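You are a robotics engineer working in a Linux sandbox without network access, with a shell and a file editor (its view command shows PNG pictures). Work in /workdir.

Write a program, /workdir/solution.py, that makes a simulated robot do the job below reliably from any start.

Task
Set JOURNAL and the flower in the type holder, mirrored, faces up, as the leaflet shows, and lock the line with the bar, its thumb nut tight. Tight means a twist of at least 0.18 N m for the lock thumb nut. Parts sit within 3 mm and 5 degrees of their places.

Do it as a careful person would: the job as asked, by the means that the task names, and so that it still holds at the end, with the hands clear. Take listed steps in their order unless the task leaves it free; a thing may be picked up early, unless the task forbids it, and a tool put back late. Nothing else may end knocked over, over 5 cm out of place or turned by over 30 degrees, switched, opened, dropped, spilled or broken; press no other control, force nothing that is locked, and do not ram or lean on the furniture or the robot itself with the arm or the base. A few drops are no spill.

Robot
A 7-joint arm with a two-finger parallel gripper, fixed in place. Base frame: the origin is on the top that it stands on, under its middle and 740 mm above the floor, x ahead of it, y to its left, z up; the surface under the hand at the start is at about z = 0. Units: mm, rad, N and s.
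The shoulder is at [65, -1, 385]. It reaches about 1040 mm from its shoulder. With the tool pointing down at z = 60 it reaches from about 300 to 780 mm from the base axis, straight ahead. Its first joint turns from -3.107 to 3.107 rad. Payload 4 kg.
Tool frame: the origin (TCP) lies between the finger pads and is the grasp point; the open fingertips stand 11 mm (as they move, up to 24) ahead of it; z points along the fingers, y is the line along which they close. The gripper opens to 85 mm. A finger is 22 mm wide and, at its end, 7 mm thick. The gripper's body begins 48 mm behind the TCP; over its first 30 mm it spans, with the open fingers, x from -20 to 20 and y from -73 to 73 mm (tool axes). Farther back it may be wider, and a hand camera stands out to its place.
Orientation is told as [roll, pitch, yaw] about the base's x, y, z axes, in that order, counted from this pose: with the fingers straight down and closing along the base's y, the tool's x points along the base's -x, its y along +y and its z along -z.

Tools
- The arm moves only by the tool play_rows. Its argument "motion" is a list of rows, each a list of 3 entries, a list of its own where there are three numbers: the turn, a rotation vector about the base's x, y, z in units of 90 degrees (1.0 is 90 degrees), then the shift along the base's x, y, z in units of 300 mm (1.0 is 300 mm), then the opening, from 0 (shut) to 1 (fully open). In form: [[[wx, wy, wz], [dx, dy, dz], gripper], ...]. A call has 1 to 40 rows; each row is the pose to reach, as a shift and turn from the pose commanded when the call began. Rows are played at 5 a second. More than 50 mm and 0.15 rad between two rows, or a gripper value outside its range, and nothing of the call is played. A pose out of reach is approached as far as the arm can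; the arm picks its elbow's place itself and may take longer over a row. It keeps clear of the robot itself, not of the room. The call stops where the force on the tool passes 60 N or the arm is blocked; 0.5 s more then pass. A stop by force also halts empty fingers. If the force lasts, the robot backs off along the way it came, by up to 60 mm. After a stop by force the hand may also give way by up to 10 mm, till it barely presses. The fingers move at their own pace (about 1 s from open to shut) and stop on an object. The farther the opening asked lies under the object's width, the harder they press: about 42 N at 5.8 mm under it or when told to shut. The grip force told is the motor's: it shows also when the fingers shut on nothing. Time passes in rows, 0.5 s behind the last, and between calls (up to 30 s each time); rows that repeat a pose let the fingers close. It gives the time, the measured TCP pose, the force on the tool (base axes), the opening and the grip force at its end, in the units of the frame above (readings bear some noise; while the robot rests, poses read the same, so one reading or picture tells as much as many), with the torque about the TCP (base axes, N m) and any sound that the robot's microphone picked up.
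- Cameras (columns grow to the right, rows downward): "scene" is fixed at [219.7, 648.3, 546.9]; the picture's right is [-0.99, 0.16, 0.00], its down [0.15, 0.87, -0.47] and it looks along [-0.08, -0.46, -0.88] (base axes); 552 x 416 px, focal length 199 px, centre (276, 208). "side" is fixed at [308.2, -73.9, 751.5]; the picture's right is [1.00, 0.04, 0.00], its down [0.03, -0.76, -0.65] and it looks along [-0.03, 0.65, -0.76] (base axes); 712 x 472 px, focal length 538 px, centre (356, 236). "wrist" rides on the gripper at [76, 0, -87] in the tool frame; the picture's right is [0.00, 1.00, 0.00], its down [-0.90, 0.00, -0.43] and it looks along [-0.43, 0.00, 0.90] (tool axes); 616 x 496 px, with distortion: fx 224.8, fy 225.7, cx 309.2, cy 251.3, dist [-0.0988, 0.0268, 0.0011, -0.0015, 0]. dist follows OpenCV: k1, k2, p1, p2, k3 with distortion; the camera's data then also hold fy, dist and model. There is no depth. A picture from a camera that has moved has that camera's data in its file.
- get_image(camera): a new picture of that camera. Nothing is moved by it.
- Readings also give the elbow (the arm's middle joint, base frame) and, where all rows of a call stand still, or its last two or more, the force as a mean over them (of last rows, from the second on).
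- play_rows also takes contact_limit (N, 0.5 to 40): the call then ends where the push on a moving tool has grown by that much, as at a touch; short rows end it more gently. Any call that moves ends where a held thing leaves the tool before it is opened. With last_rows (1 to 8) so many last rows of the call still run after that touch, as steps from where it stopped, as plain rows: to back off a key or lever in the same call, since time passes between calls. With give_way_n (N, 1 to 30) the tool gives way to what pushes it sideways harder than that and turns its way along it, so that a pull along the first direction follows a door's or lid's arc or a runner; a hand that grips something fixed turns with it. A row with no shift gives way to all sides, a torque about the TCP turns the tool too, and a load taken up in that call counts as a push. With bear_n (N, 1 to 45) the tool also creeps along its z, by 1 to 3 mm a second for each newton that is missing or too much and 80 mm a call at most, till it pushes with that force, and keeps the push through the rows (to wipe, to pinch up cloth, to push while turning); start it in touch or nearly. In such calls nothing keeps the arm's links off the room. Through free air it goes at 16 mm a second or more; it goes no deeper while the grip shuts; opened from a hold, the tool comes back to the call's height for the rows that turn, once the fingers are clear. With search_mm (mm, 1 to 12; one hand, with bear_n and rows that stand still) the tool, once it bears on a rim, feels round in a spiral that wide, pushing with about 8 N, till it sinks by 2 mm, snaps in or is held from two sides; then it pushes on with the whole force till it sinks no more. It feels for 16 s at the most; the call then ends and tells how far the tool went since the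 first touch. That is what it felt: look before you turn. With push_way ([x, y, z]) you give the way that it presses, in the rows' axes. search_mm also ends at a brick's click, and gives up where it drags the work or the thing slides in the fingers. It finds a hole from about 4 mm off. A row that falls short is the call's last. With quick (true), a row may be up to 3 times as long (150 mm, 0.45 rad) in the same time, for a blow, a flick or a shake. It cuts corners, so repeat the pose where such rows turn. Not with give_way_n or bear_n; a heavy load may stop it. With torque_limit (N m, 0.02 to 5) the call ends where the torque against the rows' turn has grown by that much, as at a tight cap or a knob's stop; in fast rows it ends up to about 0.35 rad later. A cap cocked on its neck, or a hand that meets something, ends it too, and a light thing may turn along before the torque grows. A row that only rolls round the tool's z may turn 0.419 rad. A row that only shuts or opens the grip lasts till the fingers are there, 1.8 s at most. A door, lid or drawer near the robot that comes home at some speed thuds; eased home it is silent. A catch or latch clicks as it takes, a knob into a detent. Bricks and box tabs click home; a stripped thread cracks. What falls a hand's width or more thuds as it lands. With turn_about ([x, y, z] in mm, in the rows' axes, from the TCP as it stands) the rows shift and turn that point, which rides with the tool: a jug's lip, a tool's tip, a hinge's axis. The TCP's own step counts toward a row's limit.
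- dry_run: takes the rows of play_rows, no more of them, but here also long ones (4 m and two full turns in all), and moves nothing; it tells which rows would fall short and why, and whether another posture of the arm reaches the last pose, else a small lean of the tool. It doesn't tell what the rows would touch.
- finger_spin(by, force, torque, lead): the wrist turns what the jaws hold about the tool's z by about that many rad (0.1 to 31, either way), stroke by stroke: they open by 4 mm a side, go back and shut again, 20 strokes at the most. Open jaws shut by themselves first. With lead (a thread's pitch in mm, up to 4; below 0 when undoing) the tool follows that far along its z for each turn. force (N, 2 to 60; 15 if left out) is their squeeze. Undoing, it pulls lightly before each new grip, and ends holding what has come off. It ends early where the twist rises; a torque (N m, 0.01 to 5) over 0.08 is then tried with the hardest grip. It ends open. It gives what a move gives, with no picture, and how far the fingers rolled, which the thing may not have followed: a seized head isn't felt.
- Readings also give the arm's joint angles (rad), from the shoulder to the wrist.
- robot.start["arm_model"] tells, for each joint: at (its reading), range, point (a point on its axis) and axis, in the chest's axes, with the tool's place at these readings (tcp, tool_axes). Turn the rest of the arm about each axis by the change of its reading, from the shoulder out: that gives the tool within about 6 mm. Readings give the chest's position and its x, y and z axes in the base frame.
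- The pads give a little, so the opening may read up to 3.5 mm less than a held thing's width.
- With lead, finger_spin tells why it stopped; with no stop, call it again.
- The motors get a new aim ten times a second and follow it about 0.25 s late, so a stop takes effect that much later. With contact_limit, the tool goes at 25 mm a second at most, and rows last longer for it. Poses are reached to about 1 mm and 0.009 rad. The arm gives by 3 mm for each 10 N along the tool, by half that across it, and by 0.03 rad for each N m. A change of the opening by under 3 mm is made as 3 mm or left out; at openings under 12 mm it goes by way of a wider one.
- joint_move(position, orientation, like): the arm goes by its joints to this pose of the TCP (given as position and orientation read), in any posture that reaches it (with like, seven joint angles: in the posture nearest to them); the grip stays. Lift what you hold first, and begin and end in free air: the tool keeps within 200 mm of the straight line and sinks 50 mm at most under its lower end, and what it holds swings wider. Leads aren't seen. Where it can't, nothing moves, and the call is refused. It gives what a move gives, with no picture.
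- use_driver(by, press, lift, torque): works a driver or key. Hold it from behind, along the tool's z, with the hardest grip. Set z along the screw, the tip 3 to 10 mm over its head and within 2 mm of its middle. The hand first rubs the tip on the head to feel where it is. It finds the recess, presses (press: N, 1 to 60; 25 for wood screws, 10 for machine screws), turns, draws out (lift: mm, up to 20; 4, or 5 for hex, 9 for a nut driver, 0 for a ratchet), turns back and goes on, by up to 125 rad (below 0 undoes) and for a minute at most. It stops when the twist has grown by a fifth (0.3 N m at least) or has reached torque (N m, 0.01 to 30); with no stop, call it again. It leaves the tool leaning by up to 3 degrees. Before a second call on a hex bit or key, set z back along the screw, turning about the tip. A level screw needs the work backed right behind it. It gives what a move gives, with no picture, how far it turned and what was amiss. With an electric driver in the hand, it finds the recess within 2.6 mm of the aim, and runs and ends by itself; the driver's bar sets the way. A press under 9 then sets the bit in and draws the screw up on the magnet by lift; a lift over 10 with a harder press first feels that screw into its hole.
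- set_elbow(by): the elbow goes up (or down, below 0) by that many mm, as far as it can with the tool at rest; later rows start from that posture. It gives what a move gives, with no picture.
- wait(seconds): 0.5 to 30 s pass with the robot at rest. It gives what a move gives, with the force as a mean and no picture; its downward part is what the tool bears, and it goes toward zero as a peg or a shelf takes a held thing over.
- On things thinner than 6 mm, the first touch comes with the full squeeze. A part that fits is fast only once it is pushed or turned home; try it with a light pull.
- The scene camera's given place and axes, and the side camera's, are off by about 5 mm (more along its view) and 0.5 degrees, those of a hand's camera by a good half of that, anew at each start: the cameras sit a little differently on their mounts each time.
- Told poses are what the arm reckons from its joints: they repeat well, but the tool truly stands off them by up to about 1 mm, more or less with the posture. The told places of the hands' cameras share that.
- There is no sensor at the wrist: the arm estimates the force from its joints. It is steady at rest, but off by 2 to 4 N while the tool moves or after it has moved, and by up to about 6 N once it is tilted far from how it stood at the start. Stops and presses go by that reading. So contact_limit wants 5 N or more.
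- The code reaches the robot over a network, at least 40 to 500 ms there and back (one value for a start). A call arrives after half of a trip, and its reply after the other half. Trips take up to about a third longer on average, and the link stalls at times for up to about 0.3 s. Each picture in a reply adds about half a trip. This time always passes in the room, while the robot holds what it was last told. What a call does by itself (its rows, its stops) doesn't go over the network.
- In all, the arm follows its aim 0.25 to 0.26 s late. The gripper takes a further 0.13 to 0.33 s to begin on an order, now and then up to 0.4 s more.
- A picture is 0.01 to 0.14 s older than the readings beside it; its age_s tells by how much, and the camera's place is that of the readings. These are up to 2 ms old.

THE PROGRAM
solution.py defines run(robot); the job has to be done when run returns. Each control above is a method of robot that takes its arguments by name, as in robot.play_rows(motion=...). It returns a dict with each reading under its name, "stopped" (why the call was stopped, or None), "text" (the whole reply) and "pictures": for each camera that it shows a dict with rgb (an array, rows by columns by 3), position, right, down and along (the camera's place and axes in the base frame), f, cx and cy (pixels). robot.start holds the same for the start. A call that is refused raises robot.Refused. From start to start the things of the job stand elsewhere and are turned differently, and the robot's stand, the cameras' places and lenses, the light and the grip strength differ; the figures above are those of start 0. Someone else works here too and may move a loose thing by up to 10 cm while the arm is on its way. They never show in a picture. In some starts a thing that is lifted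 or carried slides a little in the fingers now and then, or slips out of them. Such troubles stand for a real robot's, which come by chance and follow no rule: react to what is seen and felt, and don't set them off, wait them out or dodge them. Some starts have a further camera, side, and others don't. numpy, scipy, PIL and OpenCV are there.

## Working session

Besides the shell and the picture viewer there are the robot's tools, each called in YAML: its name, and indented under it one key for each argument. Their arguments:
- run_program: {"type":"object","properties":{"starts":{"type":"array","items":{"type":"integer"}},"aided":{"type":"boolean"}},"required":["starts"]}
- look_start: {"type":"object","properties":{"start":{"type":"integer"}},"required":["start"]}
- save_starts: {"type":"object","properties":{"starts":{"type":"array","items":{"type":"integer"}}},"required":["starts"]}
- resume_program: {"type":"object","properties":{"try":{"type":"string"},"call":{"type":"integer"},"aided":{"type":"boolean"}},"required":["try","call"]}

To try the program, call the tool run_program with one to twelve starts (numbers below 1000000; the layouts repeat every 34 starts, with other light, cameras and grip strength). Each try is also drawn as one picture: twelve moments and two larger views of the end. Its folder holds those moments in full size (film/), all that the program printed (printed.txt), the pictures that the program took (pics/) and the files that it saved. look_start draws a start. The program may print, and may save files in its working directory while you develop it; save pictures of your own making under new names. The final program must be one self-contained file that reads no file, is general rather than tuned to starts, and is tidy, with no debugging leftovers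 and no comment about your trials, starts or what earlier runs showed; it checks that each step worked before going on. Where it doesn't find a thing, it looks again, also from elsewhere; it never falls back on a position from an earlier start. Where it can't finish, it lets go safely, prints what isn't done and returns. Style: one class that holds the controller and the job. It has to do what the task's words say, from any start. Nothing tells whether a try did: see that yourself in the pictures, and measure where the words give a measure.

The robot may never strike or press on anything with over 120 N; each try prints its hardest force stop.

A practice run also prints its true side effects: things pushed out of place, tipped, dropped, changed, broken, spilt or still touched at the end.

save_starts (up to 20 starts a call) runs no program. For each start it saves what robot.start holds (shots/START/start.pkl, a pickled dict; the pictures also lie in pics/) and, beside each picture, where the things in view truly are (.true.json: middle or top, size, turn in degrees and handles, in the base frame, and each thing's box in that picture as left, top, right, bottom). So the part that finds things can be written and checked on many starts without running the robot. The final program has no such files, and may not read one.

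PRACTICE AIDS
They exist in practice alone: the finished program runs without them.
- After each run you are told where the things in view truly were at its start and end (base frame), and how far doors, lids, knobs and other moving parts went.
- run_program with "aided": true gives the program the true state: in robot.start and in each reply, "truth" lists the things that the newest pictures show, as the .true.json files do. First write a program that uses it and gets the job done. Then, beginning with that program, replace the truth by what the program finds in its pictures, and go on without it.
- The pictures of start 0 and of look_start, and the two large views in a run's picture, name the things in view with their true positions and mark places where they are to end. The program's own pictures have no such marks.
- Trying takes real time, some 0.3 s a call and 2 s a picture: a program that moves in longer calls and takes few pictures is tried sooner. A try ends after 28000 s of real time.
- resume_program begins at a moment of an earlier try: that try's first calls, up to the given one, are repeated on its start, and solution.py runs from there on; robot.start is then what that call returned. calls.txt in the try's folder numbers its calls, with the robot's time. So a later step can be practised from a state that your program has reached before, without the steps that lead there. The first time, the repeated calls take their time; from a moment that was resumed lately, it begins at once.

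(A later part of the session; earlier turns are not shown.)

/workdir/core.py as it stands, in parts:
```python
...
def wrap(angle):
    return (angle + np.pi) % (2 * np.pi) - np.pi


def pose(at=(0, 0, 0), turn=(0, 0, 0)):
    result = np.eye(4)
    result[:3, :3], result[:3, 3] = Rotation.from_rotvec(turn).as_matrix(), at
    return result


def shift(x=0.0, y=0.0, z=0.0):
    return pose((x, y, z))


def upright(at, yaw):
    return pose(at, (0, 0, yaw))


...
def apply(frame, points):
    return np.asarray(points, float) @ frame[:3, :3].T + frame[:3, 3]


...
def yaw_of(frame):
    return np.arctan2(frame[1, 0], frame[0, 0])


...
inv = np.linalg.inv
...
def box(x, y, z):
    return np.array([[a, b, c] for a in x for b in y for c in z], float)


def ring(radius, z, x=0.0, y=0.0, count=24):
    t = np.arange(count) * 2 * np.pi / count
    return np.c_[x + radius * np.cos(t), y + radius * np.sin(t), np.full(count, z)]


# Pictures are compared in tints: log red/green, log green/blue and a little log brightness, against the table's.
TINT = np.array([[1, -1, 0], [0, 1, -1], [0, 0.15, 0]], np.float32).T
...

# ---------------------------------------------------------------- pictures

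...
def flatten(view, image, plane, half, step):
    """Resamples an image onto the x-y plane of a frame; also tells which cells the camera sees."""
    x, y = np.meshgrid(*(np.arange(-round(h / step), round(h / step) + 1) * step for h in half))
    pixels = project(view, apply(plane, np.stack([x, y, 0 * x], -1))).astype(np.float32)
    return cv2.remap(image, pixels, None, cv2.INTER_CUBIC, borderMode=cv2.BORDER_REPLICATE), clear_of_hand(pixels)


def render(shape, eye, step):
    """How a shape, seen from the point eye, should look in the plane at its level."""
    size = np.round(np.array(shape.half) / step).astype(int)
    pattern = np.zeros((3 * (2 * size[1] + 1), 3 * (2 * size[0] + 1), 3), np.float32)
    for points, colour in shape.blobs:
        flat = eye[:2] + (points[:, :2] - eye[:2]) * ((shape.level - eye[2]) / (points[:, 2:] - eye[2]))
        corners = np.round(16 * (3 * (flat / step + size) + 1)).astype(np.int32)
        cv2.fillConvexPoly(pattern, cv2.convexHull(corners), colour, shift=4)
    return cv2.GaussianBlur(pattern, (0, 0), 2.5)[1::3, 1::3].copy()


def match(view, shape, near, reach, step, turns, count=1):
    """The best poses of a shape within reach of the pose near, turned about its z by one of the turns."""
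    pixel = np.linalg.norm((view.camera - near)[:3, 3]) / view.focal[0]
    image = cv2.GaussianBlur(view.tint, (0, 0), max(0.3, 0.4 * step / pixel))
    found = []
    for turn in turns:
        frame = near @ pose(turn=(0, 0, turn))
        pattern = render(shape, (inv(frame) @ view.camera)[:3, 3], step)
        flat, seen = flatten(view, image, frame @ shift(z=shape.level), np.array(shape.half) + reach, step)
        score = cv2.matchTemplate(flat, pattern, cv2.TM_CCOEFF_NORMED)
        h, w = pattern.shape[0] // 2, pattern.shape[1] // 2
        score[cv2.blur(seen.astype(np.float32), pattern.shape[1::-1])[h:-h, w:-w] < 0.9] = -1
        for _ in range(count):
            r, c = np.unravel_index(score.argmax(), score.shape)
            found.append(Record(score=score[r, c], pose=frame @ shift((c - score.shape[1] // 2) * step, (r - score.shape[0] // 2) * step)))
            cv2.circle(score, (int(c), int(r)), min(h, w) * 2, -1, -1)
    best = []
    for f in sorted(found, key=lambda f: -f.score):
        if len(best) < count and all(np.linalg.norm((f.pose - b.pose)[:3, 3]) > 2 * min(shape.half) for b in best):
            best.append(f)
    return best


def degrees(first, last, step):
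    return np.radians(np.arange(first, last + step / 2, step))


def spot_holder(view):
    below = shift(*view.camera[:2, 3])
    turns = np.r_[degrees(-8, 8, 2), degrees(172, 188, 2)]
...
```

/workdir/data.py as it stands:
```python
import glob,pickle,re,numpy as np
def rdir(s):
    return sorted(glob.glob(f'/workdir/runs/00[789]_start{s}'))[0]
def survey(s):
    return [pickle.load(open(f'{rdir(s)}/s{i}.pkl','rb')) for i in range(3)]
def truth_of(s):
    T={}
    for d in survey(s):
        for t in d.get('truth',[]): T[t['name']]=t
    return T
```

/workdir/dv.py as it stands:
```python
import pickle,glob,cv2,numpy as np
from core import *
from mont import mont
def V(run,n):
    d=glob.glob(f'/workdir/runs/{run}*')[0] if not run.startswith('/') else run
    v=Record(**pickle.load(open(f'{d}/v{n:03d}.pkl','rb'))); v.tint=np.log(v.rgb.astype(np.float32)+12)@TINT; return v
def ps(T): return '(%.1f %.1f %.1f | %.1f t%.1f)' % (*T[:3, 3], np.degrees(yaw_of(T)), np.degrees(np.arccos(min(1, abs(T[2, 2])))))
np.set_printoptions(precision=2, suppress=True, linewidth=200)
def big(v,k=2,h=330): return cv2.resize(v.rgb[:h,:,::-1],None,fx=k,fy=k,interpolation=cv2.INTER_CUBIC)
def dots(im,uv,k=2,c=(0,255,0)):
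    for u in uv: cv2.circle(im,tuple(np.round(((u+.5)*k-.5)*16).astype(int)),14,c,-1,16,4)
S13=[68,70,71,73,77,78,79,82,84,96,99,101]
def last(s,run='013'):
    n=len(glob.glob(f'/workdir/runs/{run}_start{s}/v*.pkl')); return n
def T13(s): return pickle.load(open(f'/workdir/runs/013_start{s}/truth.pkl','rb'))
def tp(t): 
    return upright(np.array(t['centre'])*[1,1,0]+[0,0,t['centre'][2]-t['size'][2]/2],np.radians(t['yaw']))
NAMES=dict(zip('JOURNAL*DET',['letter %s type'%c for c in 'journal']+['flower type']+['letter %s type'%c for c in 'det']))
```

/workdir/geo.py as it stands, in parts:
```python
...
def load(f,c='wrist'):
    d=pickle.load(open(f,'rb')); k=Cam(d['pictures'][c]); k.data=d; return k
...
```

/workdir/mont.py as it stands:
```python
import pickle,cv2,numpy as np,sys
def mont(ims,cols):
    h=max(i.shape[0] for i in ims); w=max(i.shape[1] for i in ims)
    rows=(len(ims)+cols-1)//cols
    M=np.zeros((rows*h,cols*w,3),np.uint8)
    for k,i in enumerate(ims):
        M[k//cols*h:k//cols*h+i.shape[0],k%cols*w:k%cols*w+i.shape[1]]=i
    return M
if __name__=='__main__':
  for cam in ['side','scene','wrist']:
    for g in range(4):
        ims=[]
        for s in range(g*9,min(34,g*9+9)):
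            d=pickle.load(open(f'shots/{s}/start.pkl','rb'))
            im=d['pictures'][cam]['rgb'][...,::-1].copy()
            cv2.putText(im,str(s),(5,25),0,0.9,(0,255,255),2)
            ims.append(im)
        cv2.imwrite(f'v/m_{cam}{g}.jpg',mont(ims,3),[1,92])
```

```bash
cd /workdir && python - <<'E'
s=open('core.py').read()
old=s[s.index("# Pictures are compared in tints"):s.index("# ---------------------------------------------------------------- pictures")]
new='''def arc(radius, x, y, first, last):
    return [(x + radius * np.cos(t), y + radius * np.sin(t)) for t in np.radians(np.linspace(first, last, 13))]


def type_shape(width, lines=(), dots=()):
    body = (-width / 2, width / 2), (-8.5, 8.5)
    gold = [np.vstack([ring(1.25, 23, *a, 8), ring(1.25, 23, *b, 8)]) for line in lines for a, b in zip(line, line[1:])]
    gold += [ring(radius, 23, x, y) for radius, x, y in dots]
    blobs = [(box(*body, (0, 23)), BRASS), (box(*body, (23,)), FACE)] + [(points, GOLD) for points in gold]
    return Record(size=(width, 17, 23), half=(width / 2 + 1.5, 10), level=23, weights=(1, 1, 3), blobs=blobs)


# Pictures are compared in tints: log red/green, log green/blue and a little log brightness, against the background's.
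TINT = np.array([[1, -1, 0], [0, 1, -1], [0, 0.15, 0]], np.float32).T
WOOD, STEEL, LABEL, NAVY = (0.22, 0.08, -0.17), (-0.06, -0.15, -0.07), (0.02, 0, -0.02), (-0.22, -0.42, -0.17)
BEECH, BRASS, FACE, GOLD = (0.14, 0.1, -0.04), (0.25, 0.48, -0.11), (-0.11, -0.18, -0.11), (-0.05, 0.33, 0.08)
HOLE = (-0.03, -0.15, -0.25)

# The holder's x runs from the stud to the closed end; the label lies on its -y side.
HOLDER = Record(half=(128, 44), level=28, weights=(1, 1, 1), blobs=[
    (box((-119.5, 119.5), (-34.6, 34.6), (0, 28)), WOOD), (box((26, 100.3), (-31.2, -18.9), (28,)), LABEL),
    (box((-94.2, -30.3), (-15, 15), (28, 43)), STEEL), (box((-30.3, 103.2), (-15, 15), (28, 50)), STEEL)])
CASE = Record(half=(112, 95), level=11, weights=(1, 1, 0.5), blobs=[(box((-100, 100), (-82.5, 82.5), (0, 11)), BEECH)])
SHAPES = {
    "J": type_shape(11.1, [[(-2.55, 5.6)] + arc(3, 0.45, -2.6, 180, 360)]),
    "O": type_shape(16.4, [arc(5.7, 0, 0, 0, 180), arc(5.7, 0, 0, 180, 360)]),
    "U": type_shape(15, [[(-5, 5.7)] + arc(5, 0, -0.9, 180, 360) + [(5, 5.7)]]),
    "R": type_shape(14, [[(4.3, -5.7), (4.3, 5.5)] + arc(3, -1.3, 2.5, 90, 270) + [(4.3, -0.5)], [(-0.5, -0.5), (-4.3, -6)]]),
    "N": type_shape(15.7, [[(-5.3, 5.7), (-5.3, -5.7), (5.3, 5.7), (5.3, -5.7)]]),
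    "A": type_shape(17.3, [[(-6.3, -5.9), (0, 5.5), (6.3, -5.9)], [(-4.4, -2.6), (4.4, -2.6)]]),
    "L": type_shape(12, [[(2.6, 5.7), (2.6, -5.7), (-4.1, -5.7)]]),
    "flower": type_shape(19, dots=[(1.6, -0.6, 0)] + [(2.1, x, y) for x, y, _ in ring(4.9, 0, -0.6, 0, 6)]),
    "D": type_shape(14, [[(4.4, -5.7), (4.4, 5.7)] + arc(5.7, 0.7, 0, 90, 270) + [(4.4, -5.7)]]),
    "E": type_shape(13, [[(-3.7, 5.7), (3.7, 5.7), (3.7, -5.7), (-3.7, -5.7)], [(-2.5, 0), (3.7, 0)]]),
    "T": type_shape(13, [[(-4.6, 5.7), (4.6, 5.7)], [(0, 5.7), (0, -5.7)]]),
    "bar": Record(size=(59.5, 16.6, 9), half=(38, 17), level=9, weights=(1, 1, 1.5), blobs=[
        (box((-29.75, 29.75), (-8.3, 8.3), (0, 9)), NAVY), (ring(3.5, 9, -10), (-0.1, -0.25, -0.3))]),
    "nut": Record(size=(24.5, 24.5, 12), half=(20, 20), level=12, weights=(1, 1, 1), blobs=[
        (np.vstack([ring(12.25, 0), ring(12.25, 12)]), (-0.04, -0.14, -0.15)), (ring(12.25, 12), (-0.04, -0.14, -0.05)), (ring(3.25, 12), HOLE)]),
}

'''
s=s.replace(old,new)
old=s[s.index("def render(shape"):s.index("def degrees(")]
new='''def render(shape, eye, step):
    """How a shape, seen from the point eye, should look in the plane at its level."""
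    size = np.round(np.array(shape.half) / step).astype(int)
    pattern = np.zeros((3 * (2 * size[1] + 1), 3 * (2 * size[0] + 1), 3), np.float32)
    for points, colour in shape.blobs:
        flat = eye[:2] + (points[:, :2] - eye[:2]) * ((shape.level - eye[2]) / (points[:, 2:] - eye[2]))
        corners = np.round(16 * (3 * (flat / step + size) + 1)).astype(np.int32)
        cv2.fillConvexPoly(pattern, cv2.convexHull(corners), colour, shift=4)
    return cv2.GaussianBlur(pattern, (0, 0), 2.5)[1::3, 1::3] * np.float32(shape.weights)


def softened(view, shape, near, step):
    pixel = np.linalg.norm((view.camera - near)[:3, 3]) / view.focal[0]
    return cv2.GaussianBlur(view.tint, (0, 0), max(0.3, 0.4 * step / pixel)) * np.float32(shape.weights)


def match(view, shape, near, reach, step, turns, count=1):
    """The best poses of a shape within reach of the pose near, turned about its z by one of the turns."""
    image, found = softened(view, shape, near, step), []
    for turn in turns:
        frame = near @ pose(turn=(0, 0, turn))
        pattern = render(shape, (inv(frame) @ view.camera)[:3, 3], step)
        flat, seen = flatten(view, image, frame @ shift(z=shape.level), np.array(shape.half) + reach, step)
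        score = cv2.matchTemplate(flat, pattern, cv2.TM_CCOEFF_NORMED)
        h, w = pattern.shape[0] // 2, pattern.shape[1] // 2
        score[cv2.blur(seen.astype(np.float32), pattern.shape[1::-1])[h:-h, w:-w] < 0.9] = -1
        for _ in range(count):
            r, c = np.unravel_index(score.argmax(), score.shape)
            found.append(Record(score=score[r, c], pose=frame @ shift((c - score.shape[1] // 2) * step, (r - score.shape[0] // 2) * step)))
            cv2.circle(score, (int(c), int(r)), min(h, w) * 2, -1, -1)
    best = []
    for f in sorted(found, key=lambda f: -f.score):
        if len(best) < count and all(np.linalg.norm((f.pose - b.pose)[:3, 3]) > 2 * min(shape.half) for b in best):
            best.append(f)
    return best


def refine(views, shape, near, freedom, step=0.5):
    """Polishes a match; freedom tells by how much it may shift (mm) and turn (rad) about the middle of its top."""
    freedom = np.array(freedom, float)
    free, top = freedom > 0, near @ shift(z=shape.level)
    images = [softened(view, shape, near, step) for view in views]

    def unit(image):
        image = (image - image.mean((0, 1))).ravel().astype(float)
        return image / (np.linalg.norm(image) + 1e-9)

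    def plane(x):
        change = np.zeros(6)
        change[free] = x * freedom[free]
        return top @ pose(change[:3], change[3:])

    def residuals(x):
        return np.concatenate([unit(flatten(view, image, plane(x), shape.half, step)[0]) - pattern
                               for view, image, pattern in zip(views, images, patterns)] + [0.02 * x])

    def slopes(x):
        return np.array([residuals(x + e) - residuals(x - e) for e in 0.03 * np.eye(len(x))]).T / 0.06

    x = np.zeros(free.sum())
    for _ in range(2):
        patterns = [unit(render(shape, (inv(plane(x)) @ view.camera)[:3, 3] + (0, 0, shape.level), step)) for view in views]
        fit = least_squares(residuals, x, slopes, max_nfev=12, xtol=1e-3, ftol=1e-4)
        x = fit.x
    return Record(score=1 - fit.cost / len(views), pose=plane(x) @ shift(z=-shape.level))


'''
s=s.replace(old,new)
open('core.py','w').write(s)
E
cat > t9.py <<'E'
from dv import *
import time
NM={('flower' if k=='*' else k):v for k,v in NAMES.items()}
mean={k:[] for k in NM}; err={k:[] for k in NM}
t0=time.time()
for s in S13:
    T=T13(s); n=last(s)
    for k in (n-4,n-3):
        v=V(f'013_start{s}',k)
        for c,nm in NM.items():
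            P=upright(T[nm]['centre'][:2]+[5],np.radians(T[nm]['yaw']))
            if not flatten(v,v.rgb,P@shift(z=23),(14,14),2)[1].all(): continue
            f=match(v,SHAPES[c],P,4,0.7,[0])[0]
            g=refine([v],SHAPES[c],f.pose,(3,3,0,0,0,.3))
            E=inv(P)@g.pose
            err[c].append([E[0,3],E[1,3],np.degrees(yaw_of(E)),g.score])
            im=flatten(v,v.rgb,g.pose@shift(z=23),(12,12),0.08)[0].astype(float); mean[c].append(im/im.mean()*110)
print(time.time()-t0)
ims=[]
for c in NM:
    e=np.array(err[c]); print(c,len(e),np.median(e,0),e.std(0),e[:,3].min())
    im=np.clip(np.mean(mean[c],0),0,255).astype(np.uint8)[::-1,:,::-1].copy()
    sh=SHAPES[c]; m=np.zeros(im.shape[:2],np.uint8)
    for pts,col in sh.blobs[1:]:
        q=np.round((pts[:,:2]*[1,-1]/0.08+150)*16).astype(np.int32)
        cv2.fillConvexPoly(m,cv2.convexHull(q),1 if col==FACE else 2,shift=4)
    ed=(m!=np.roll(m,1,0))|(m!=np.roll(m,1,1)); im[ed]=(255,80,0)
    ims.append(im)
cv2.imwrite('v/a.png',mont(ims,4))
E
python t9.py
```

```text
4.442248106002808
J 12 [-0.07  0.15  0.39  0.72] [0.74 0.7  0.64 0.04] 0.6412058395521955
O 8 [ 0.33  0.11 -0.52  0.83] [0.45 1.02 0.57 0.02] 0.8008322452038341
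U 12 [0.02 0.17 0.22 0.81] [0.84 0.74 0.52 0.02] 0.7638148254544566
R 12 [ 0.12 -0.13 -1.19  0.68] [0.85 0.62 0.81 0.04] 0.5748277359368599
N 12 [ 0.2  -0.13  0.15  0.8 ] [0.6  0.85 0.38 0.02] 0.7434948151131133
A 12 [ 0.13 -0.08 -0.82  0.77] [0.76 0.59 0.54 0.02] 0.7290627726981085
L 12 [ 0.67 -0.08  0.58  0.77] [0.66 0.62 0.46 0.04] 0.66035840615733
flower 9 [ 0.34  0.08 -0.02  0.74] [0.37 0.92 0.31 0.04] 0.6654557548498671
D 12 [ 0.12 -0.26  0.65  0.77] [0.69 0.95 0.59 0.03] 0.7266108298860461
E 8 [-0.03  0.01 -0.76  0.8 ] [0.57 0.9  0.24 0.02] 0.7630027000713888
T 12 [-0.32 -0.11 -0.03  0.79] [0.86 0.5  0.43 0.01] 0.7685263001074034
```

View /workdir/v/a.png

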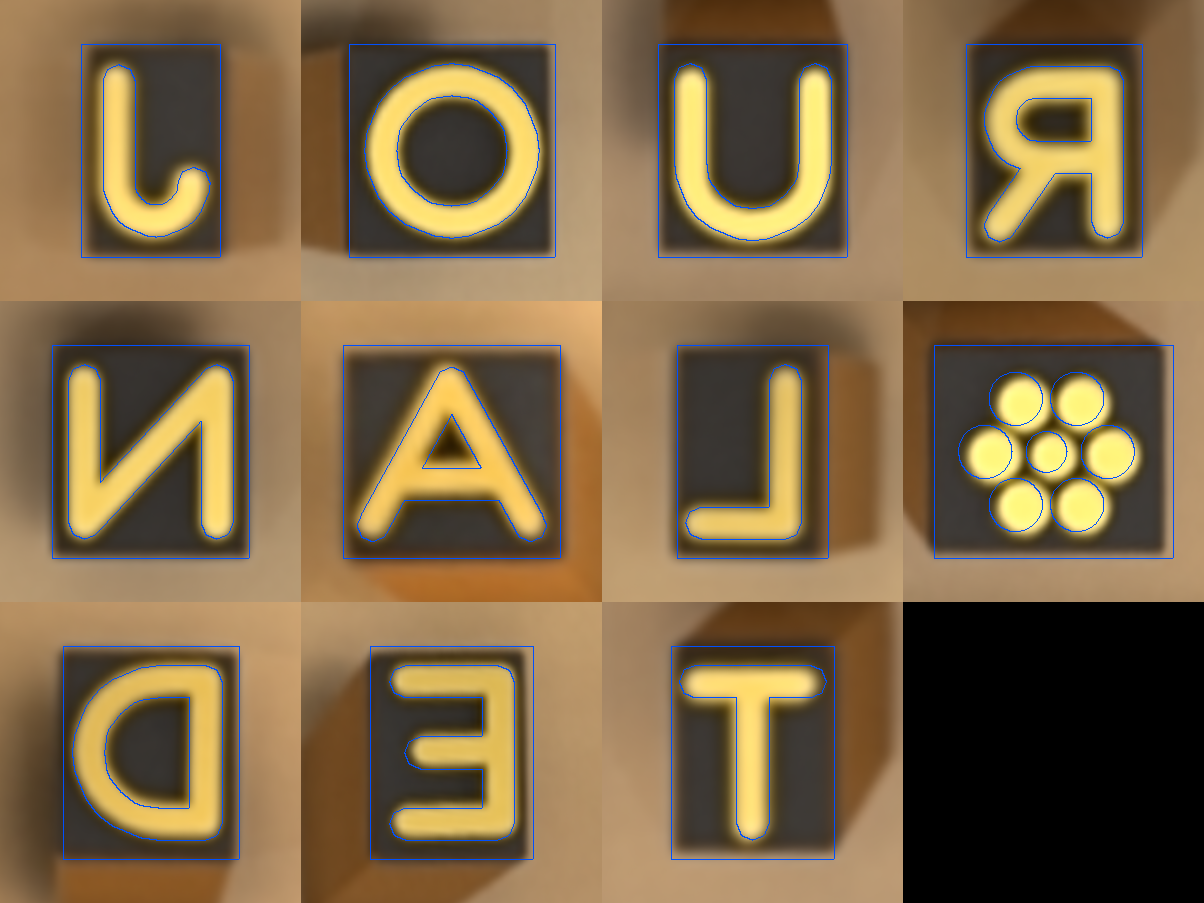

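```bash
cd /workdir && sed -i 's/dots=\[(1.6, -0.6, 0)\] + \[(2.1, x, y) for x, y, _ in ring(4.9, 0, -0.6, 0, 6)\]/dots=[(1.75, 0, 0)] + [(2.25, x, y) for x, y, _ in ring(4.9, 0, count=6)]/; s/ring(1.25, 23, \*a, 8), ring(1.25, 23, \*b, 8)/ring(1.4, 23, *a, 8), ring(1.4, 23, *b, 8)/' core.py && cat > t9.py <<'E'
from dv import *
import time,sys
NM={('flower' if k=='*' else k):v for k,v in NAMES.items()}
for margin,w,step in [(1.5,(1,1,3),0.8),(1.5,(1,1,6),0.8),(-0.3,(1,1,6),0.8),(-0.3,(.2,.2,6),0.8),(1.5,(.2,.2,6),0.8)]:
  for c in NM:
    sh=SHAPES[c]; sh.half=(sh.size[0]/2+margin,8.5+margin); sh.weights=w
  R=[];t0=time.time();worst=[]
  for s in S13[::2]:
    T=T13(s); n=last(s)
    v=V(f'013_start{s}',n-5)
    PP={c:upright(T[nm]['centre'][:2]+[5],np.radians(T[nm]['yaw'])) for c,nm in NM.items()}
    for c in 'JOURNAL':
        fs=match(v,SHAPES[c],shift(*PP['N'][:3,3]),130,step,degrees(0,345,15),3)
        fs=[refine([v],SHAPES[c],f.pose,(3,3,0,0,0,.3),step) for f in fs]
        good=[f.score for f in fs if np.linalg.norm((f.pose-PP[c])[:3,3])<4]
        bad=[f for f in fs if np.linalg.norm((f.pose-PP[c])[:3,3])>=4]
        b=max(bad,key=lambda f:f.score)
        R.append((good[0] if good else 0,b.score)); worst.append((round(R[-1][0]-b.score,2),s,c,min(PP,key=lambda k:np.linalg.norm((b.pose-PP[k])[:3,3]))))
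  R=np.array(R); print(margin,w,'good',np.percentile(R[:,0],[0,10,50]),'bad',np.percentile(R[:,1],[50,90,100]),[(float(a),*b) for a,*b in sorted(worst)[:4]],'%.0fs'%(time.time()-t0))
E
python t9.py
```

```text
1.5 (1, 1, 3) good [0.   0.   0.65] bad [0.54 0.63 0.71] [(-0.62, 68, 'J', 'L'), (-0.62, 77, 'J', 'L'), (-0.61, 71, 'J', 'L'), (-0.6, 99, 'J', 'A')] 30s
1.5 (1, 1, 6) good [0.  0.  0.8] bad [0.58 0.69 0.74] [(-0.6, 71, 'J', 'L'), (-0.6, 71, 'R', 'flower'), (-0.59, 68, 'J', 'L'), (-0.57, 79, 'R', 'flower')] 31s
-0.3 (1, 1, 6) good [0.75 0.8  0.86] bad [0.63 0.76 0.79] [(-0.01, 71, 'L', 'U'), (-0.0, 99, 'L', 'U'), (0.01, 79, 'L', 'U'), (0.02, 77, 'L', 'U')] 29s
-0.3 (0.2, 0.2, 6) good [0.86 0.91 0.94] bad [0.69 0.86 0.88] [(0.01, 71, 'L', 'U'), (0.05, 77, 'L', 'U'), (0.05, 99, 'L', 'U'), (0.06, 79, 'L', 'U')] 28s
1.5 (0.2, 0.2, 6) good [0.   0.   0.88] bad [0.65 0.79 0.84] [(-0.71, 77, 'J', 'T'), (-0.69, 71, 'R', 'flower'), (-0.67, 71, 'J', 'L'), (-0.65, 84, 'J', 'A')] 28s
```

```bash
cd /workdir && cat > t9.py <<'E'
from dv import *
import time,sys
NM={('flower' if k=='*' else k):v for k,v in NAMES.items()}
for margin,w,step in [(1.5,(1,1,6),0.8),(1.5,(.6,.6,6),0.8),(.7,(.6,.6,6),0.8),(1.5,(0,0,6),0.8),(.5,(0,0,6),0.8)]:
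  for c in NM:
    sh=SHAPES[c]; sh.half=(sh.size[0]/2+margin,8.5+margin); sh.weights=w
  R=[];t0=time.time();worst=[];yo=[]
  for s in S13:
    T=T13(s); n=last(s)
    v=V(f'013_start{s}',n-5)
    PP={c:upright(T[nm]['centre'][:2]+[5],np.radians(T[nm]['yaw'])) for c,nm in NM.items()}
    for c,riv in dict(J='UL',O='D',U='LJO',R='ED',flower='O',N='AL',A='L',L='J').items():
        if not flatten(v,v.rgb,PP[c]@shift(z=23),(14,14),2)[1].all(): continue
        def sc(k):
            f=match(v,SHAPES[k],shift(*PP[c][:3,3]),6,step,degrees(0,350,10))[0]
            return refine([v],SHAPES[k],f.pose,(3,3,0,0,0,.3),step)
        g=sc(c); b=max((sc(k).score,k) for k in riv)
        y=np.degrees(wrap(yaw_of(g.pose)-yaw_of(PP[c]))); per=dict(O=90,N=180,flower=180).get(c,360); y=(y+per/2)%per-per/2
        yo.append((round(abs(y),1),s,c))
        R.append((g.score,b[0])); worst.append((round(g.score-b[0],2),s,c,b[1]))
  R=np.array(R); print(margin,w,len(R),'good',np.percentile(R[:,0],[0,10,50]),'bad',np.percentile(R[:,1],[50,90,100]),[(float(a),*b) for a,*b in sorted(worst)[:3]],[(float(a),*b) for a,*b in sorted(yo)[-5:]],'%.0fs'%(time.time()-t0))
E
python t9.py
```

```text
1.5 (1, 1, 6) 96 good [0.71 0.76 0.82] bad [0.54 0.74 0.76] [(0.06, 82, 'O', 'D'), (0.08, 70, 'U', 'L'), (0.08, 71, 'O', 'D')] [(2.5, 99, 'R'), (2.7, 71, 'R'), (2.8, 70, 'L'), (3.0, 84, 'R'), (3.4, 82, 'R')] 13s
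1.5 (0.6, 0.6, 6) 96 good [0.77 0.8  0.87] bad [0.58 0.77 0.81] [(0.08, 70, 'U', 'L'), (0.08, 73, 'U', 'L'), (0.08, 82, 'O', 'D')] [(2.9, 77, 'R'), (3.1, 70, 'L'), (3.2, 71, 'R'), (3.2, 84, 'R'), (3.7, 82, 'R')] 13s
0.7 (0.6, 0.6, 6) 96 good [0.79 0.82 0.88] bad [0.59 0.81 0.84] [(0.05, 70, 'U', 'L'), (0.06, 73, 'U', 'L'), (0.07, 71, 'U', 'L')] [(2.4, 99, 'R'), (2.5, 71, 'R'), (2.5, 82, 'O'), (2.8, 70, 'L'), (3.0, 82, 'R')] 13s
1.5 (0, 0, 6) 96 good [0.77 0.83 0.9 ] bad [0.61 0.81 0.85] [(0.07, 70, 'U', 'L'), (0.08, 73, 'U', 'L'), (0.08, 82, 'O', 'D')] [(3.0, 82, 'O'), (3.0, 84, 'R'), (3.2, 70, 'L'), (3.3, 71, 'R'), (3.6, 82, 'R')] 14s
0.5 (0, 0, 6) 96 good [0.82 0.86 0.92] bad [0.62 0.84 0.87] [(0.04, 70, 'U', 'L'), (0.06, 73, 'U', 'L'), (0.07, 71, 'O', 'D')] [(2.5, 99, 'R'), (2.6, 71, 'R'), (2.6, 82, 'R'), (2.7, 82, 'O'), (2.9, 70, 'L')] 13s
```

```bash
cd /workdir && sed -i 's/half=(width \/ 2 + 1.5, 10), level=23, weights=(1, 1, 3)/half=(width \/ 2 + 1, 9.5), level=23, weights=(0.5, 0.5, 6)/' core.py && cat > t9.py <<'E'
from dv import *
rows=[[] for _ in range(8)]
for s in S13:
    T=T13(s); n=last(s)
    for r,(nm,k,h,z) in enumerate([('lock thumb nut',n-2,26,12),('lock thumb nut',n,26,12),('lock bar',n-2,39,9),('lock bar',n-1,39,9)]):
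        v=V(f'013_start{s}',k); P=tp(T[nm])@shift(z=z)
        im=flatten(v,v.rgb,P,(h,h),h/65)[0][::-1,:,::-1]
        t=flatten(v,v.tint,P,(h,h),h/65)[0][::-1]
        t=t-np.median(t,(0,1))
        g=np.clip(160+(t[...,1]+0.3*t[...,0])*(700 if z==12 else 300),0,255).astype(np.uint8)
        rows[2*r].append(im); rows[2*r+1].append(np.dstack([g]*3))
cv2.imwrite('v/a.png',np.vstack([np.hstack(r) for r in rows]))
E
python t9.py
```

```text
(no output)
```

View /workdir/v/a.png

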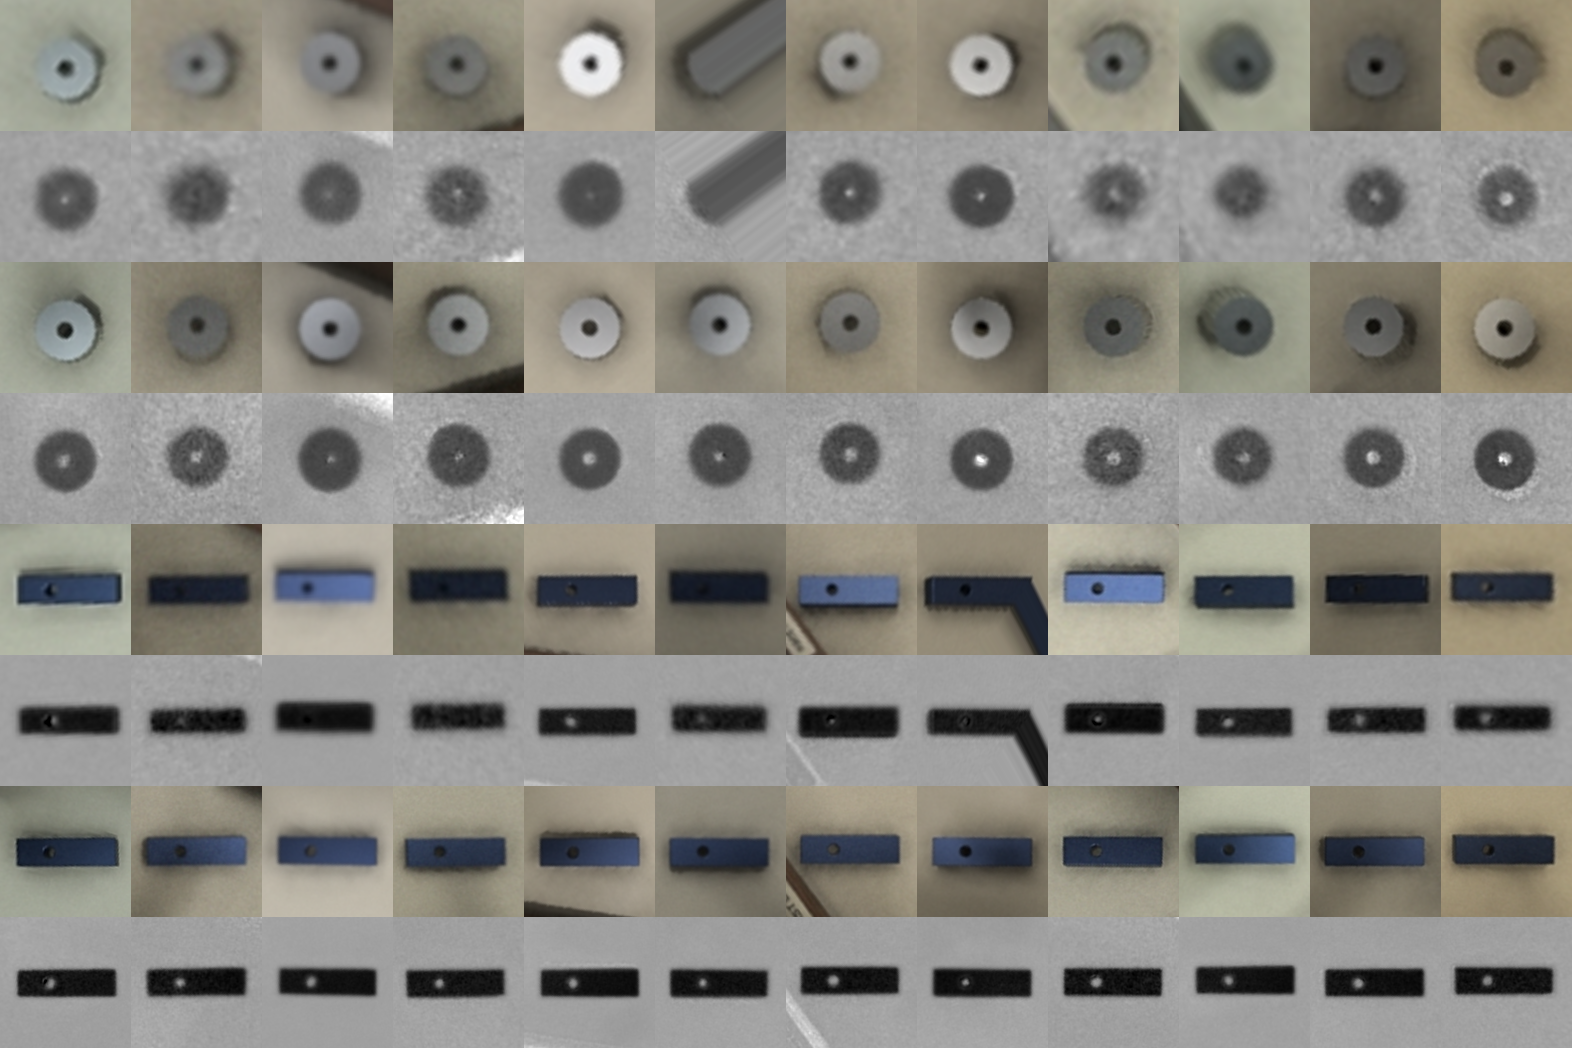

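```bash
cd /workdir && python - <<'E'
s=open('core.py').read()
old=s[s.index('    "bar": Record'):s.index("}\n\n# ---------------------------------------------------------------- pictures")]
new='''    "bar": Record(size=(59.5, 16.6, 9), half=(37, 15), level=9, weights=(1, 1, 0.5), blobs=[
        (box((-29.75, 29.75), (-8.3, 8.3), (0, 9)), NAVY), (ring(3.3, 9, -10), (-0.05, -0.15, -0.25))]),
    "nut": Record(size=(24.5, 24.5, 12), half=(19, 19), level=12, weights=(1, 1, 0.4), blobs=[
        (ring(12.25, 12), (-0.04, -0.14, -0.03)), (ring(3.1, 12), (-0.01, -0.05, -0.22))]),
'''
s=s.replace(old,new).replace("HOLE = (-0.03, -0.15, -0.25)\n","")
open('core.py','w').write(s)
E
cat > t9.py <<'E'
from dv import *
import time
for nm,key,turns in (('nut','lock thumb nut',[0]),('bar','lock bar',degrees(0,170,10))):
  t0=time.time()
  for s in S13:
    T=T13(s); n=last(s); P=tp(T[key]); out=[]
    for k in (n-10,n-2):
        v=V(f'013_start{s}',k)
        fs=match(v,SHAPES[nm],v.holder@shift(-60) if v.holder is not None else V(f'013_start{s}',n).holder@shift(-60),380,2,turns,4)
        out.append(' '.join('%.2f%s'%(f.score,'*' if np.linalg.norm((f.pose-P)[:3,3])<12 else ' ') for f in fs))
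    v=V(f'013_start{s}',n if nm=='nut' else n-1)
    f=match(v,SHAPES[nm],shift(*P[:3,3]),25,1,[0] if nm=='nut' else degrees(0,350,10))[0]
    g=refine([v],SHAPES[nm],f.pose,(3,3,0,0,0,.3*(nm=='bar')))
    h=refine([v],SHAPES[nm],f.pose@pose(turn=(0,0,np.pi)),(3,3,0,0,0,.3*(nm=='bar')))
    print(nm,s,' | '.join(out),'close %.2f %.3f flip %.3f'%(f.score,g.score,h.score),ps(inv(P)@g.pose))
  print(time.time()-t0)
E
python t9.py
```

```text
nut 68 0.90* 0.56  0.52  0.47  | 0.94* 0.61  0.60  0.57  close 0.94 0.935 flip 0.935 (-0.1 -1.1 0.0 | -124.0 t0.0)
nut 70 0.88* 0.63  0.52  0.46  | 0.91* 0.62  0.61  0.59  close 0.92 0.910 flip 0.910 (0.4 0.6 0.0 | -86.0 t0.0)
nut 71 0.94* 0.62  0.58  0.52  | 0.94* 0.64  0.62  0.61  close 0.93 0.921 flip 0.921 (0.9 -0.6 0.0 | 157.0 t0.0)
nut 73 0.90* 0.45  0.44  0.41  | 0.92* 0.64  0.62  0.60  close 0.92 0.907 flip 0.907 (0.1 1.0 0.0 | 16.0 t0.0)
nut 77 0.93* 0.65  0.60  0.48  | 0.90* 0.66  0.63  0.61  close 0.96 0.958 flip 0.958 (0.1 -0.3 0.0 | -67.0 t0.0)
nut 78 0.96* 0.45  0.45  0.42  | 0.64  0.62  0.59  0.56  close 0.94 0.932 flip 0.932 (-0.2 1.2 0.0 | 4.0 t0.0)
nut 79 0.94* 0.60  0.53  0.48  | 0.94* 0.62  0.61  0.56  close 0.95 0.950 flip 0.950 (-0.6 1.9 0.0 | 63.0 t0.0)
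nut 82 0.84* 0.65  0.52  0.48  | 0.92* 0.62  0.54  0.43  close 0.90 0.890 flip 0.890 (-0.5 -0.7 0.0 | 47.0 t0.0)
nut 84 0.61  0.46  0.46  0.43  | 0.61  0.49  0.47  0.42  close 0.92 0.909 flip 0.909 (0.1 0.2 0.0 | 42.0 t0.0)
nut 96 0.61  0.58  0.50  0.45  | 0.62  0.62  0.60  0.56  close 0.92 0.912 flip 0.912 (-0.4 0.5 0.0 | 90.0 t0.0)
nut 99 0.93* 0.62  0.51  0.48  | 0.94* 0.62  0.61  0.59  close 0.93 0.918 flip 0.918 (-0.8 0.3 0.0 | -103.0 t0.0)
nut 101 0.89* 0.56  0.47  0.45  | 0.90* 0.62  0.61  0.59  close 0.92 0.921 flip 0.921 (-0.7 -0.4 0.0 | -78.0 t0.0)
1.9631292819976807
bar 68 0.95* 0.53  0.50  0.50  | 0.97* 0.74  0.74  0.74  close 0.91 0.957 flip 0.934 (0.1 -0.2 0.0 | 0.5 t0.0)
bar 70 0.89* 0.53  0.50  0.48  | 0.93* 0.77  0.75  0.75  close 0.93 0.952 flip 0.926 (0.0 -0.4 0.0 | 0.9 t0.0)
bar 71 0.93* 0.59  0.58  0.58  | 0.93* 0.78  0.78  0.76  close 0.93 0.959 flip 0.930 (-0.1 0.5 0.0 | -0.8 t0.0)
bar 73 0.61  0.59  0.59  0.53  | 0.91* 0.78  0.76  0.75  close 0.92 0.959 flip 0.938 (-1.1 -0.7 0.0 | 0.8 t0.0)
bar 77 0.95* 0.69  0.58  0.58  | 0.97* 0.77  0.76  0.76  close 0.97 0.966 flip 0.938 (0.0 -0.6 0.0 | 0.2 t0.0)
bar 78 0.63  0.63  0.58  0.57  | 0.95* 0.77  0.77  0.75  close 0.96 0.962 flip 0.942 (-0.6 -0.5 0.0 | -0.3 t0.0)
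bar 79 0.94* 0.68  0.59  0.55  | 0.92* 0.77  0.75  0.74  close 0.96 0.957 flip 0.927 (-1.0 0.7 0.0 | 0.1 t0.0)
bar 82 0.93* 0.63  0.61  0.61  | 0.70* 0.58  0.49  0.46  close 0.97 0.966 flip 0.949 (-0.5 -0.1 0.0 | -0.4 t0.0)
bar 84 0.95* 0.57  0.57  0.55  | 0.94* 0.56  0.53  0.46  close 0.95 0.955 flip 0.925 (-0.4 0.8 0.0 | -0.1 t0.0)
bar 96 0.94* 0.61  0.59  0.58  | 0.95* 0.77  0.76  0.76  close 0.95 0.948 flip 0.922 (0.5 0.6 0.0 | 0.1 t0.0)
bar 99 0.91* 0.60  0.60  0.59  | 0.94* 0.77  0.76  0.75  close 0.95 0.962 flip 0.931 (-0.5 -0.8 -0.0 | 0.1 t0.0)
bar 101 0.76* 0.62  0.61  0.58  | 0.93* 0.77  0.76  0.76  close 0.94 0.933 flip 0.910 (-0.7 0.4 0.0 | -0.1 t0.0)
17.561483144760132
```

```bash
cd /workdir && cat > t9.py <<'E'
from dv import *
from data import *
import json
ALL={}
for s in range(34):
    T={}
    for f in glob.glob(f'shots/{s}/pics/*.true.json'):
        for t in json.load(open(f))['things']: T[t['name']]=t
    for k,t in truth_of(s+34).items(): T.setdefault(k,t)
    for q in S13:
        if q%34==s:
            for k,t in T13(q).items(): T.setdefault(k,t)
    ALL[s]=T
pickle.dump(ALL,open('all.pkl','wb'))
def dist(t,p):
    q=apply(inv(tp(t)),p)[:2]; return np.linalg.norm(np.maximum(abs(q)-np.array(t['size'][:2])/2,0))
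for s,T in ALL.items():
    o=[]
    for n in ('leaflet','foil proof board','cotton reel'):
        if n in T: o.append('%s: %s'%(n[:4],[int(dist(T[n],T[k]['centre'])) for k in ('lock bar','lock thumb nut','letter a type','letter j type')]))
    b,n=T['lock bar'],T['lock thumb nut']
    print(s,'bar-nut %d'%dist(b,n['centre']),*o)
E
python t9.py
```

```text
0 bar-nut 62 leaf: [306, 229, 149, 211] foil: [425, 346, 562, 699] cott: [850, 821, 424, 372]
1 bar-nut 74 leaf: [191, 94, 69, 198]
2 bar-nut 227 leaf: [102, 321, 170, 228] foil: [201, 447, 563, 700] cott: [778, 877, 457, 407]
3 bar-nut 215 leaf: [354, 121, 141, 208] foil: [449, 333, 486, 622] cott: [744, 550, 430, 361]
4 bar-nut 187 leaf: [347, 145, 238, 308] foil: [388, 212, 514, 651]
5 bar-nut 169 leaf: [226, 126, 75, 193] foil: [197, 250, 538, 673]
6 bar-nut 269 leaf: [57, 257, 185, 267] foil: [257, 214, 523, 661]
7 bar-nut 253 foil: [140, 379, 500, 628]
8 bar-nut 283 leaf: [102, 400, 84, 194] foil: [313, 441, 502, 639]
9 bar-nut 211 leaf: [107, 327, 192, 157] foil: [317, 433, 506, 593] cott: [552, 718, 459, 328]
10 bar-nut 278 leaf: [216, 110, 310, 215] foil: [168, 381, 515, 574]
11 bar-nut 153 leaf: [193, 242, 87, 183] foil: [428, 328, 511, 645]
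12 bar-nut 149 leaf: [344, 181, 282, 246]
13 bar-nut 239 leaf: [110, 370, 161, 248]
14 bar-nut 171 leaf: [368, 313, 165, 198] foil: [382, 412, 487, 618] cott: [835, 643, 396, 290]
15 bar-nut 111 leaf: [107, 68, 300, 222] foil: [252, 360, 491, 550]
16 bar-nut 252 leaf: [297, 332, 331, 291] foil: [399, 252, 486, 558]
17 bar-nut 155 leaf: [132, 126, 346, 293] foil: [178, 285, 563, 630]
18 bar-nut 183 leaf: [67, 110, 208, 310]
19 bar-nut 247 leaf: [206, 407, 185, 170] foil: [152, 427, 547, 661]
20 bar-nut 276 leaf: [79, 380, 78, 196]
21 bar-nut 69 leaf: [212, 235, 183, 103] foil: [313, 293, 509, 578]
22 bar-nut 73 leaf: [215, 284, 175, 184]
23 bar-nut 304 leaf: [76, 380, 297, 280]
24 bar-nut 196 leaf: [315, 95, 145, 189]
25 bar-nut 79 leaf: [122, 48, 115, 120]
26 bar-nut 94 leaf: [79, 41, 187, 195]
27 bar-nut 228 leaf: [338, 81, 223, 309] foil: [365, 172, 541, 679]
28 bar-nut 390 leaf: [73, 380, 68, 148] foil: [290, 362, 468, 604] cott: [541, 930, 392, 298]
29 bar-nut 187
30 bar-nut 83 leaf: [63, 131, 184, 182] foil: [109, 185, 495, 627]
31 bar-nut 98 leaf: [116, 224, 150, 175] foil: [203, 252, 493, 625] cott: [697, 784, 418, 298]
32 bar-nut 177 leaf: [56, 264, 147, 236] foil: [159, 317, 536, 669]
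33 bar-nut 240 leaf: [328, 80, 157, 167] foil: [321, 236, 518, 652] cott: [813, 584, 405, 337]
```

```bash
cd /workdir && cat > t9.py <<'E'
from dv import *
ims=[]
for s in (26,25):
    d=pickle.load(open(f'shots/{s}/start.pkl','rb'))
    ims.append(d['pictures']['side']['rgb'][...,::-1])
for s in (73,78):
    ims.append(V(f'013_start{s}',last(s)-10).rgb[...,::-1])
cv2.imwrite('v/a.png',mont(ims,2))
E
python t9.py
```

```text
(no output)
```

View /workdir/v/a.png

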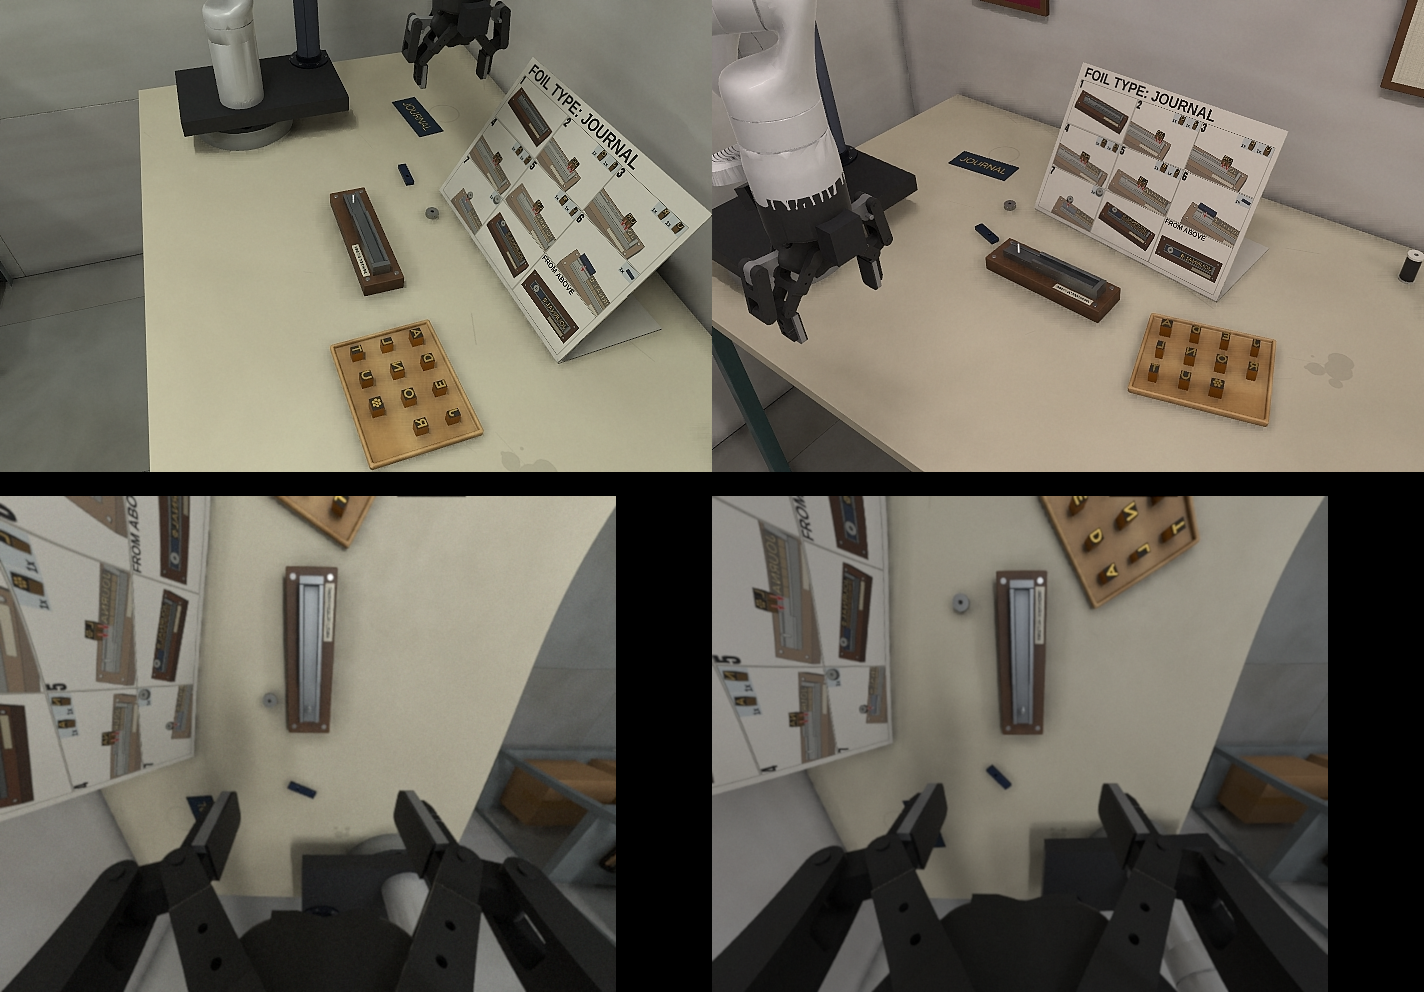

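```bash
cd /workdir && cat > t9.py <<'E'
from dv import *
A={k:[] for k in range(4)};B=[];E=[]
for s in S13:
    T=T13(s); n=last(s); L=V(f'013_start{s}',n); H=L.holder; M=inv(L.told)@L.camera
    for k in range(4):
        v=V(f'013_start{s}',n-9+k); v.camera=v.told@M
        if s==82: continue
        im,seen=flatten(v,v.rgb,H@shift(-70,0,60),(12,12),0.08)
        A[k].append(im/im.mean()*120)
        if k==0:
            im,seen=flatten(v,v.rgb,H@shift(93,0,50),(12,12),0.08); E.append(im/im.mean()*120)
    v=V(f'013_start{s}',n-1); P=tp(T['lock bar'])
    g=refine([v],SHAPES['bar'],P,(3,3,0,0,0,.3))
    im=flatten(v,v.rgb,g.pose@shift(z=9),(36,12),0.08)[0]; B.append(im/im.mean()*120)
def fin(L,xs,ys=(0,)):
    im=np.clip(np.mean(L,0),0,255).astype(np.uint8)[::-1,:,::-1].copy(); h,w=im.shape[:2]
    for x in xs: im[::4,int(round(w//2+x/0.08))]=(0,0,255)
    for y in ys: im[int(round(h//2-y/0.08)),::4]=(0,0,255)
    return im
cv2.imwrite('v/a.png',np.vstack([np.hstack([fin(A[k],(-3,3),(-3,3)) for k in range(4)]),np.hstack([fin(B,(-29.75,29.75,-13.5,-6.5),(-8.3,8.3)),np.pad(fin(E,(0,),(-9,9)),((0,0),(0,2),(0,0)))])]))
E
python t9.py
```

```text
(no output)
```

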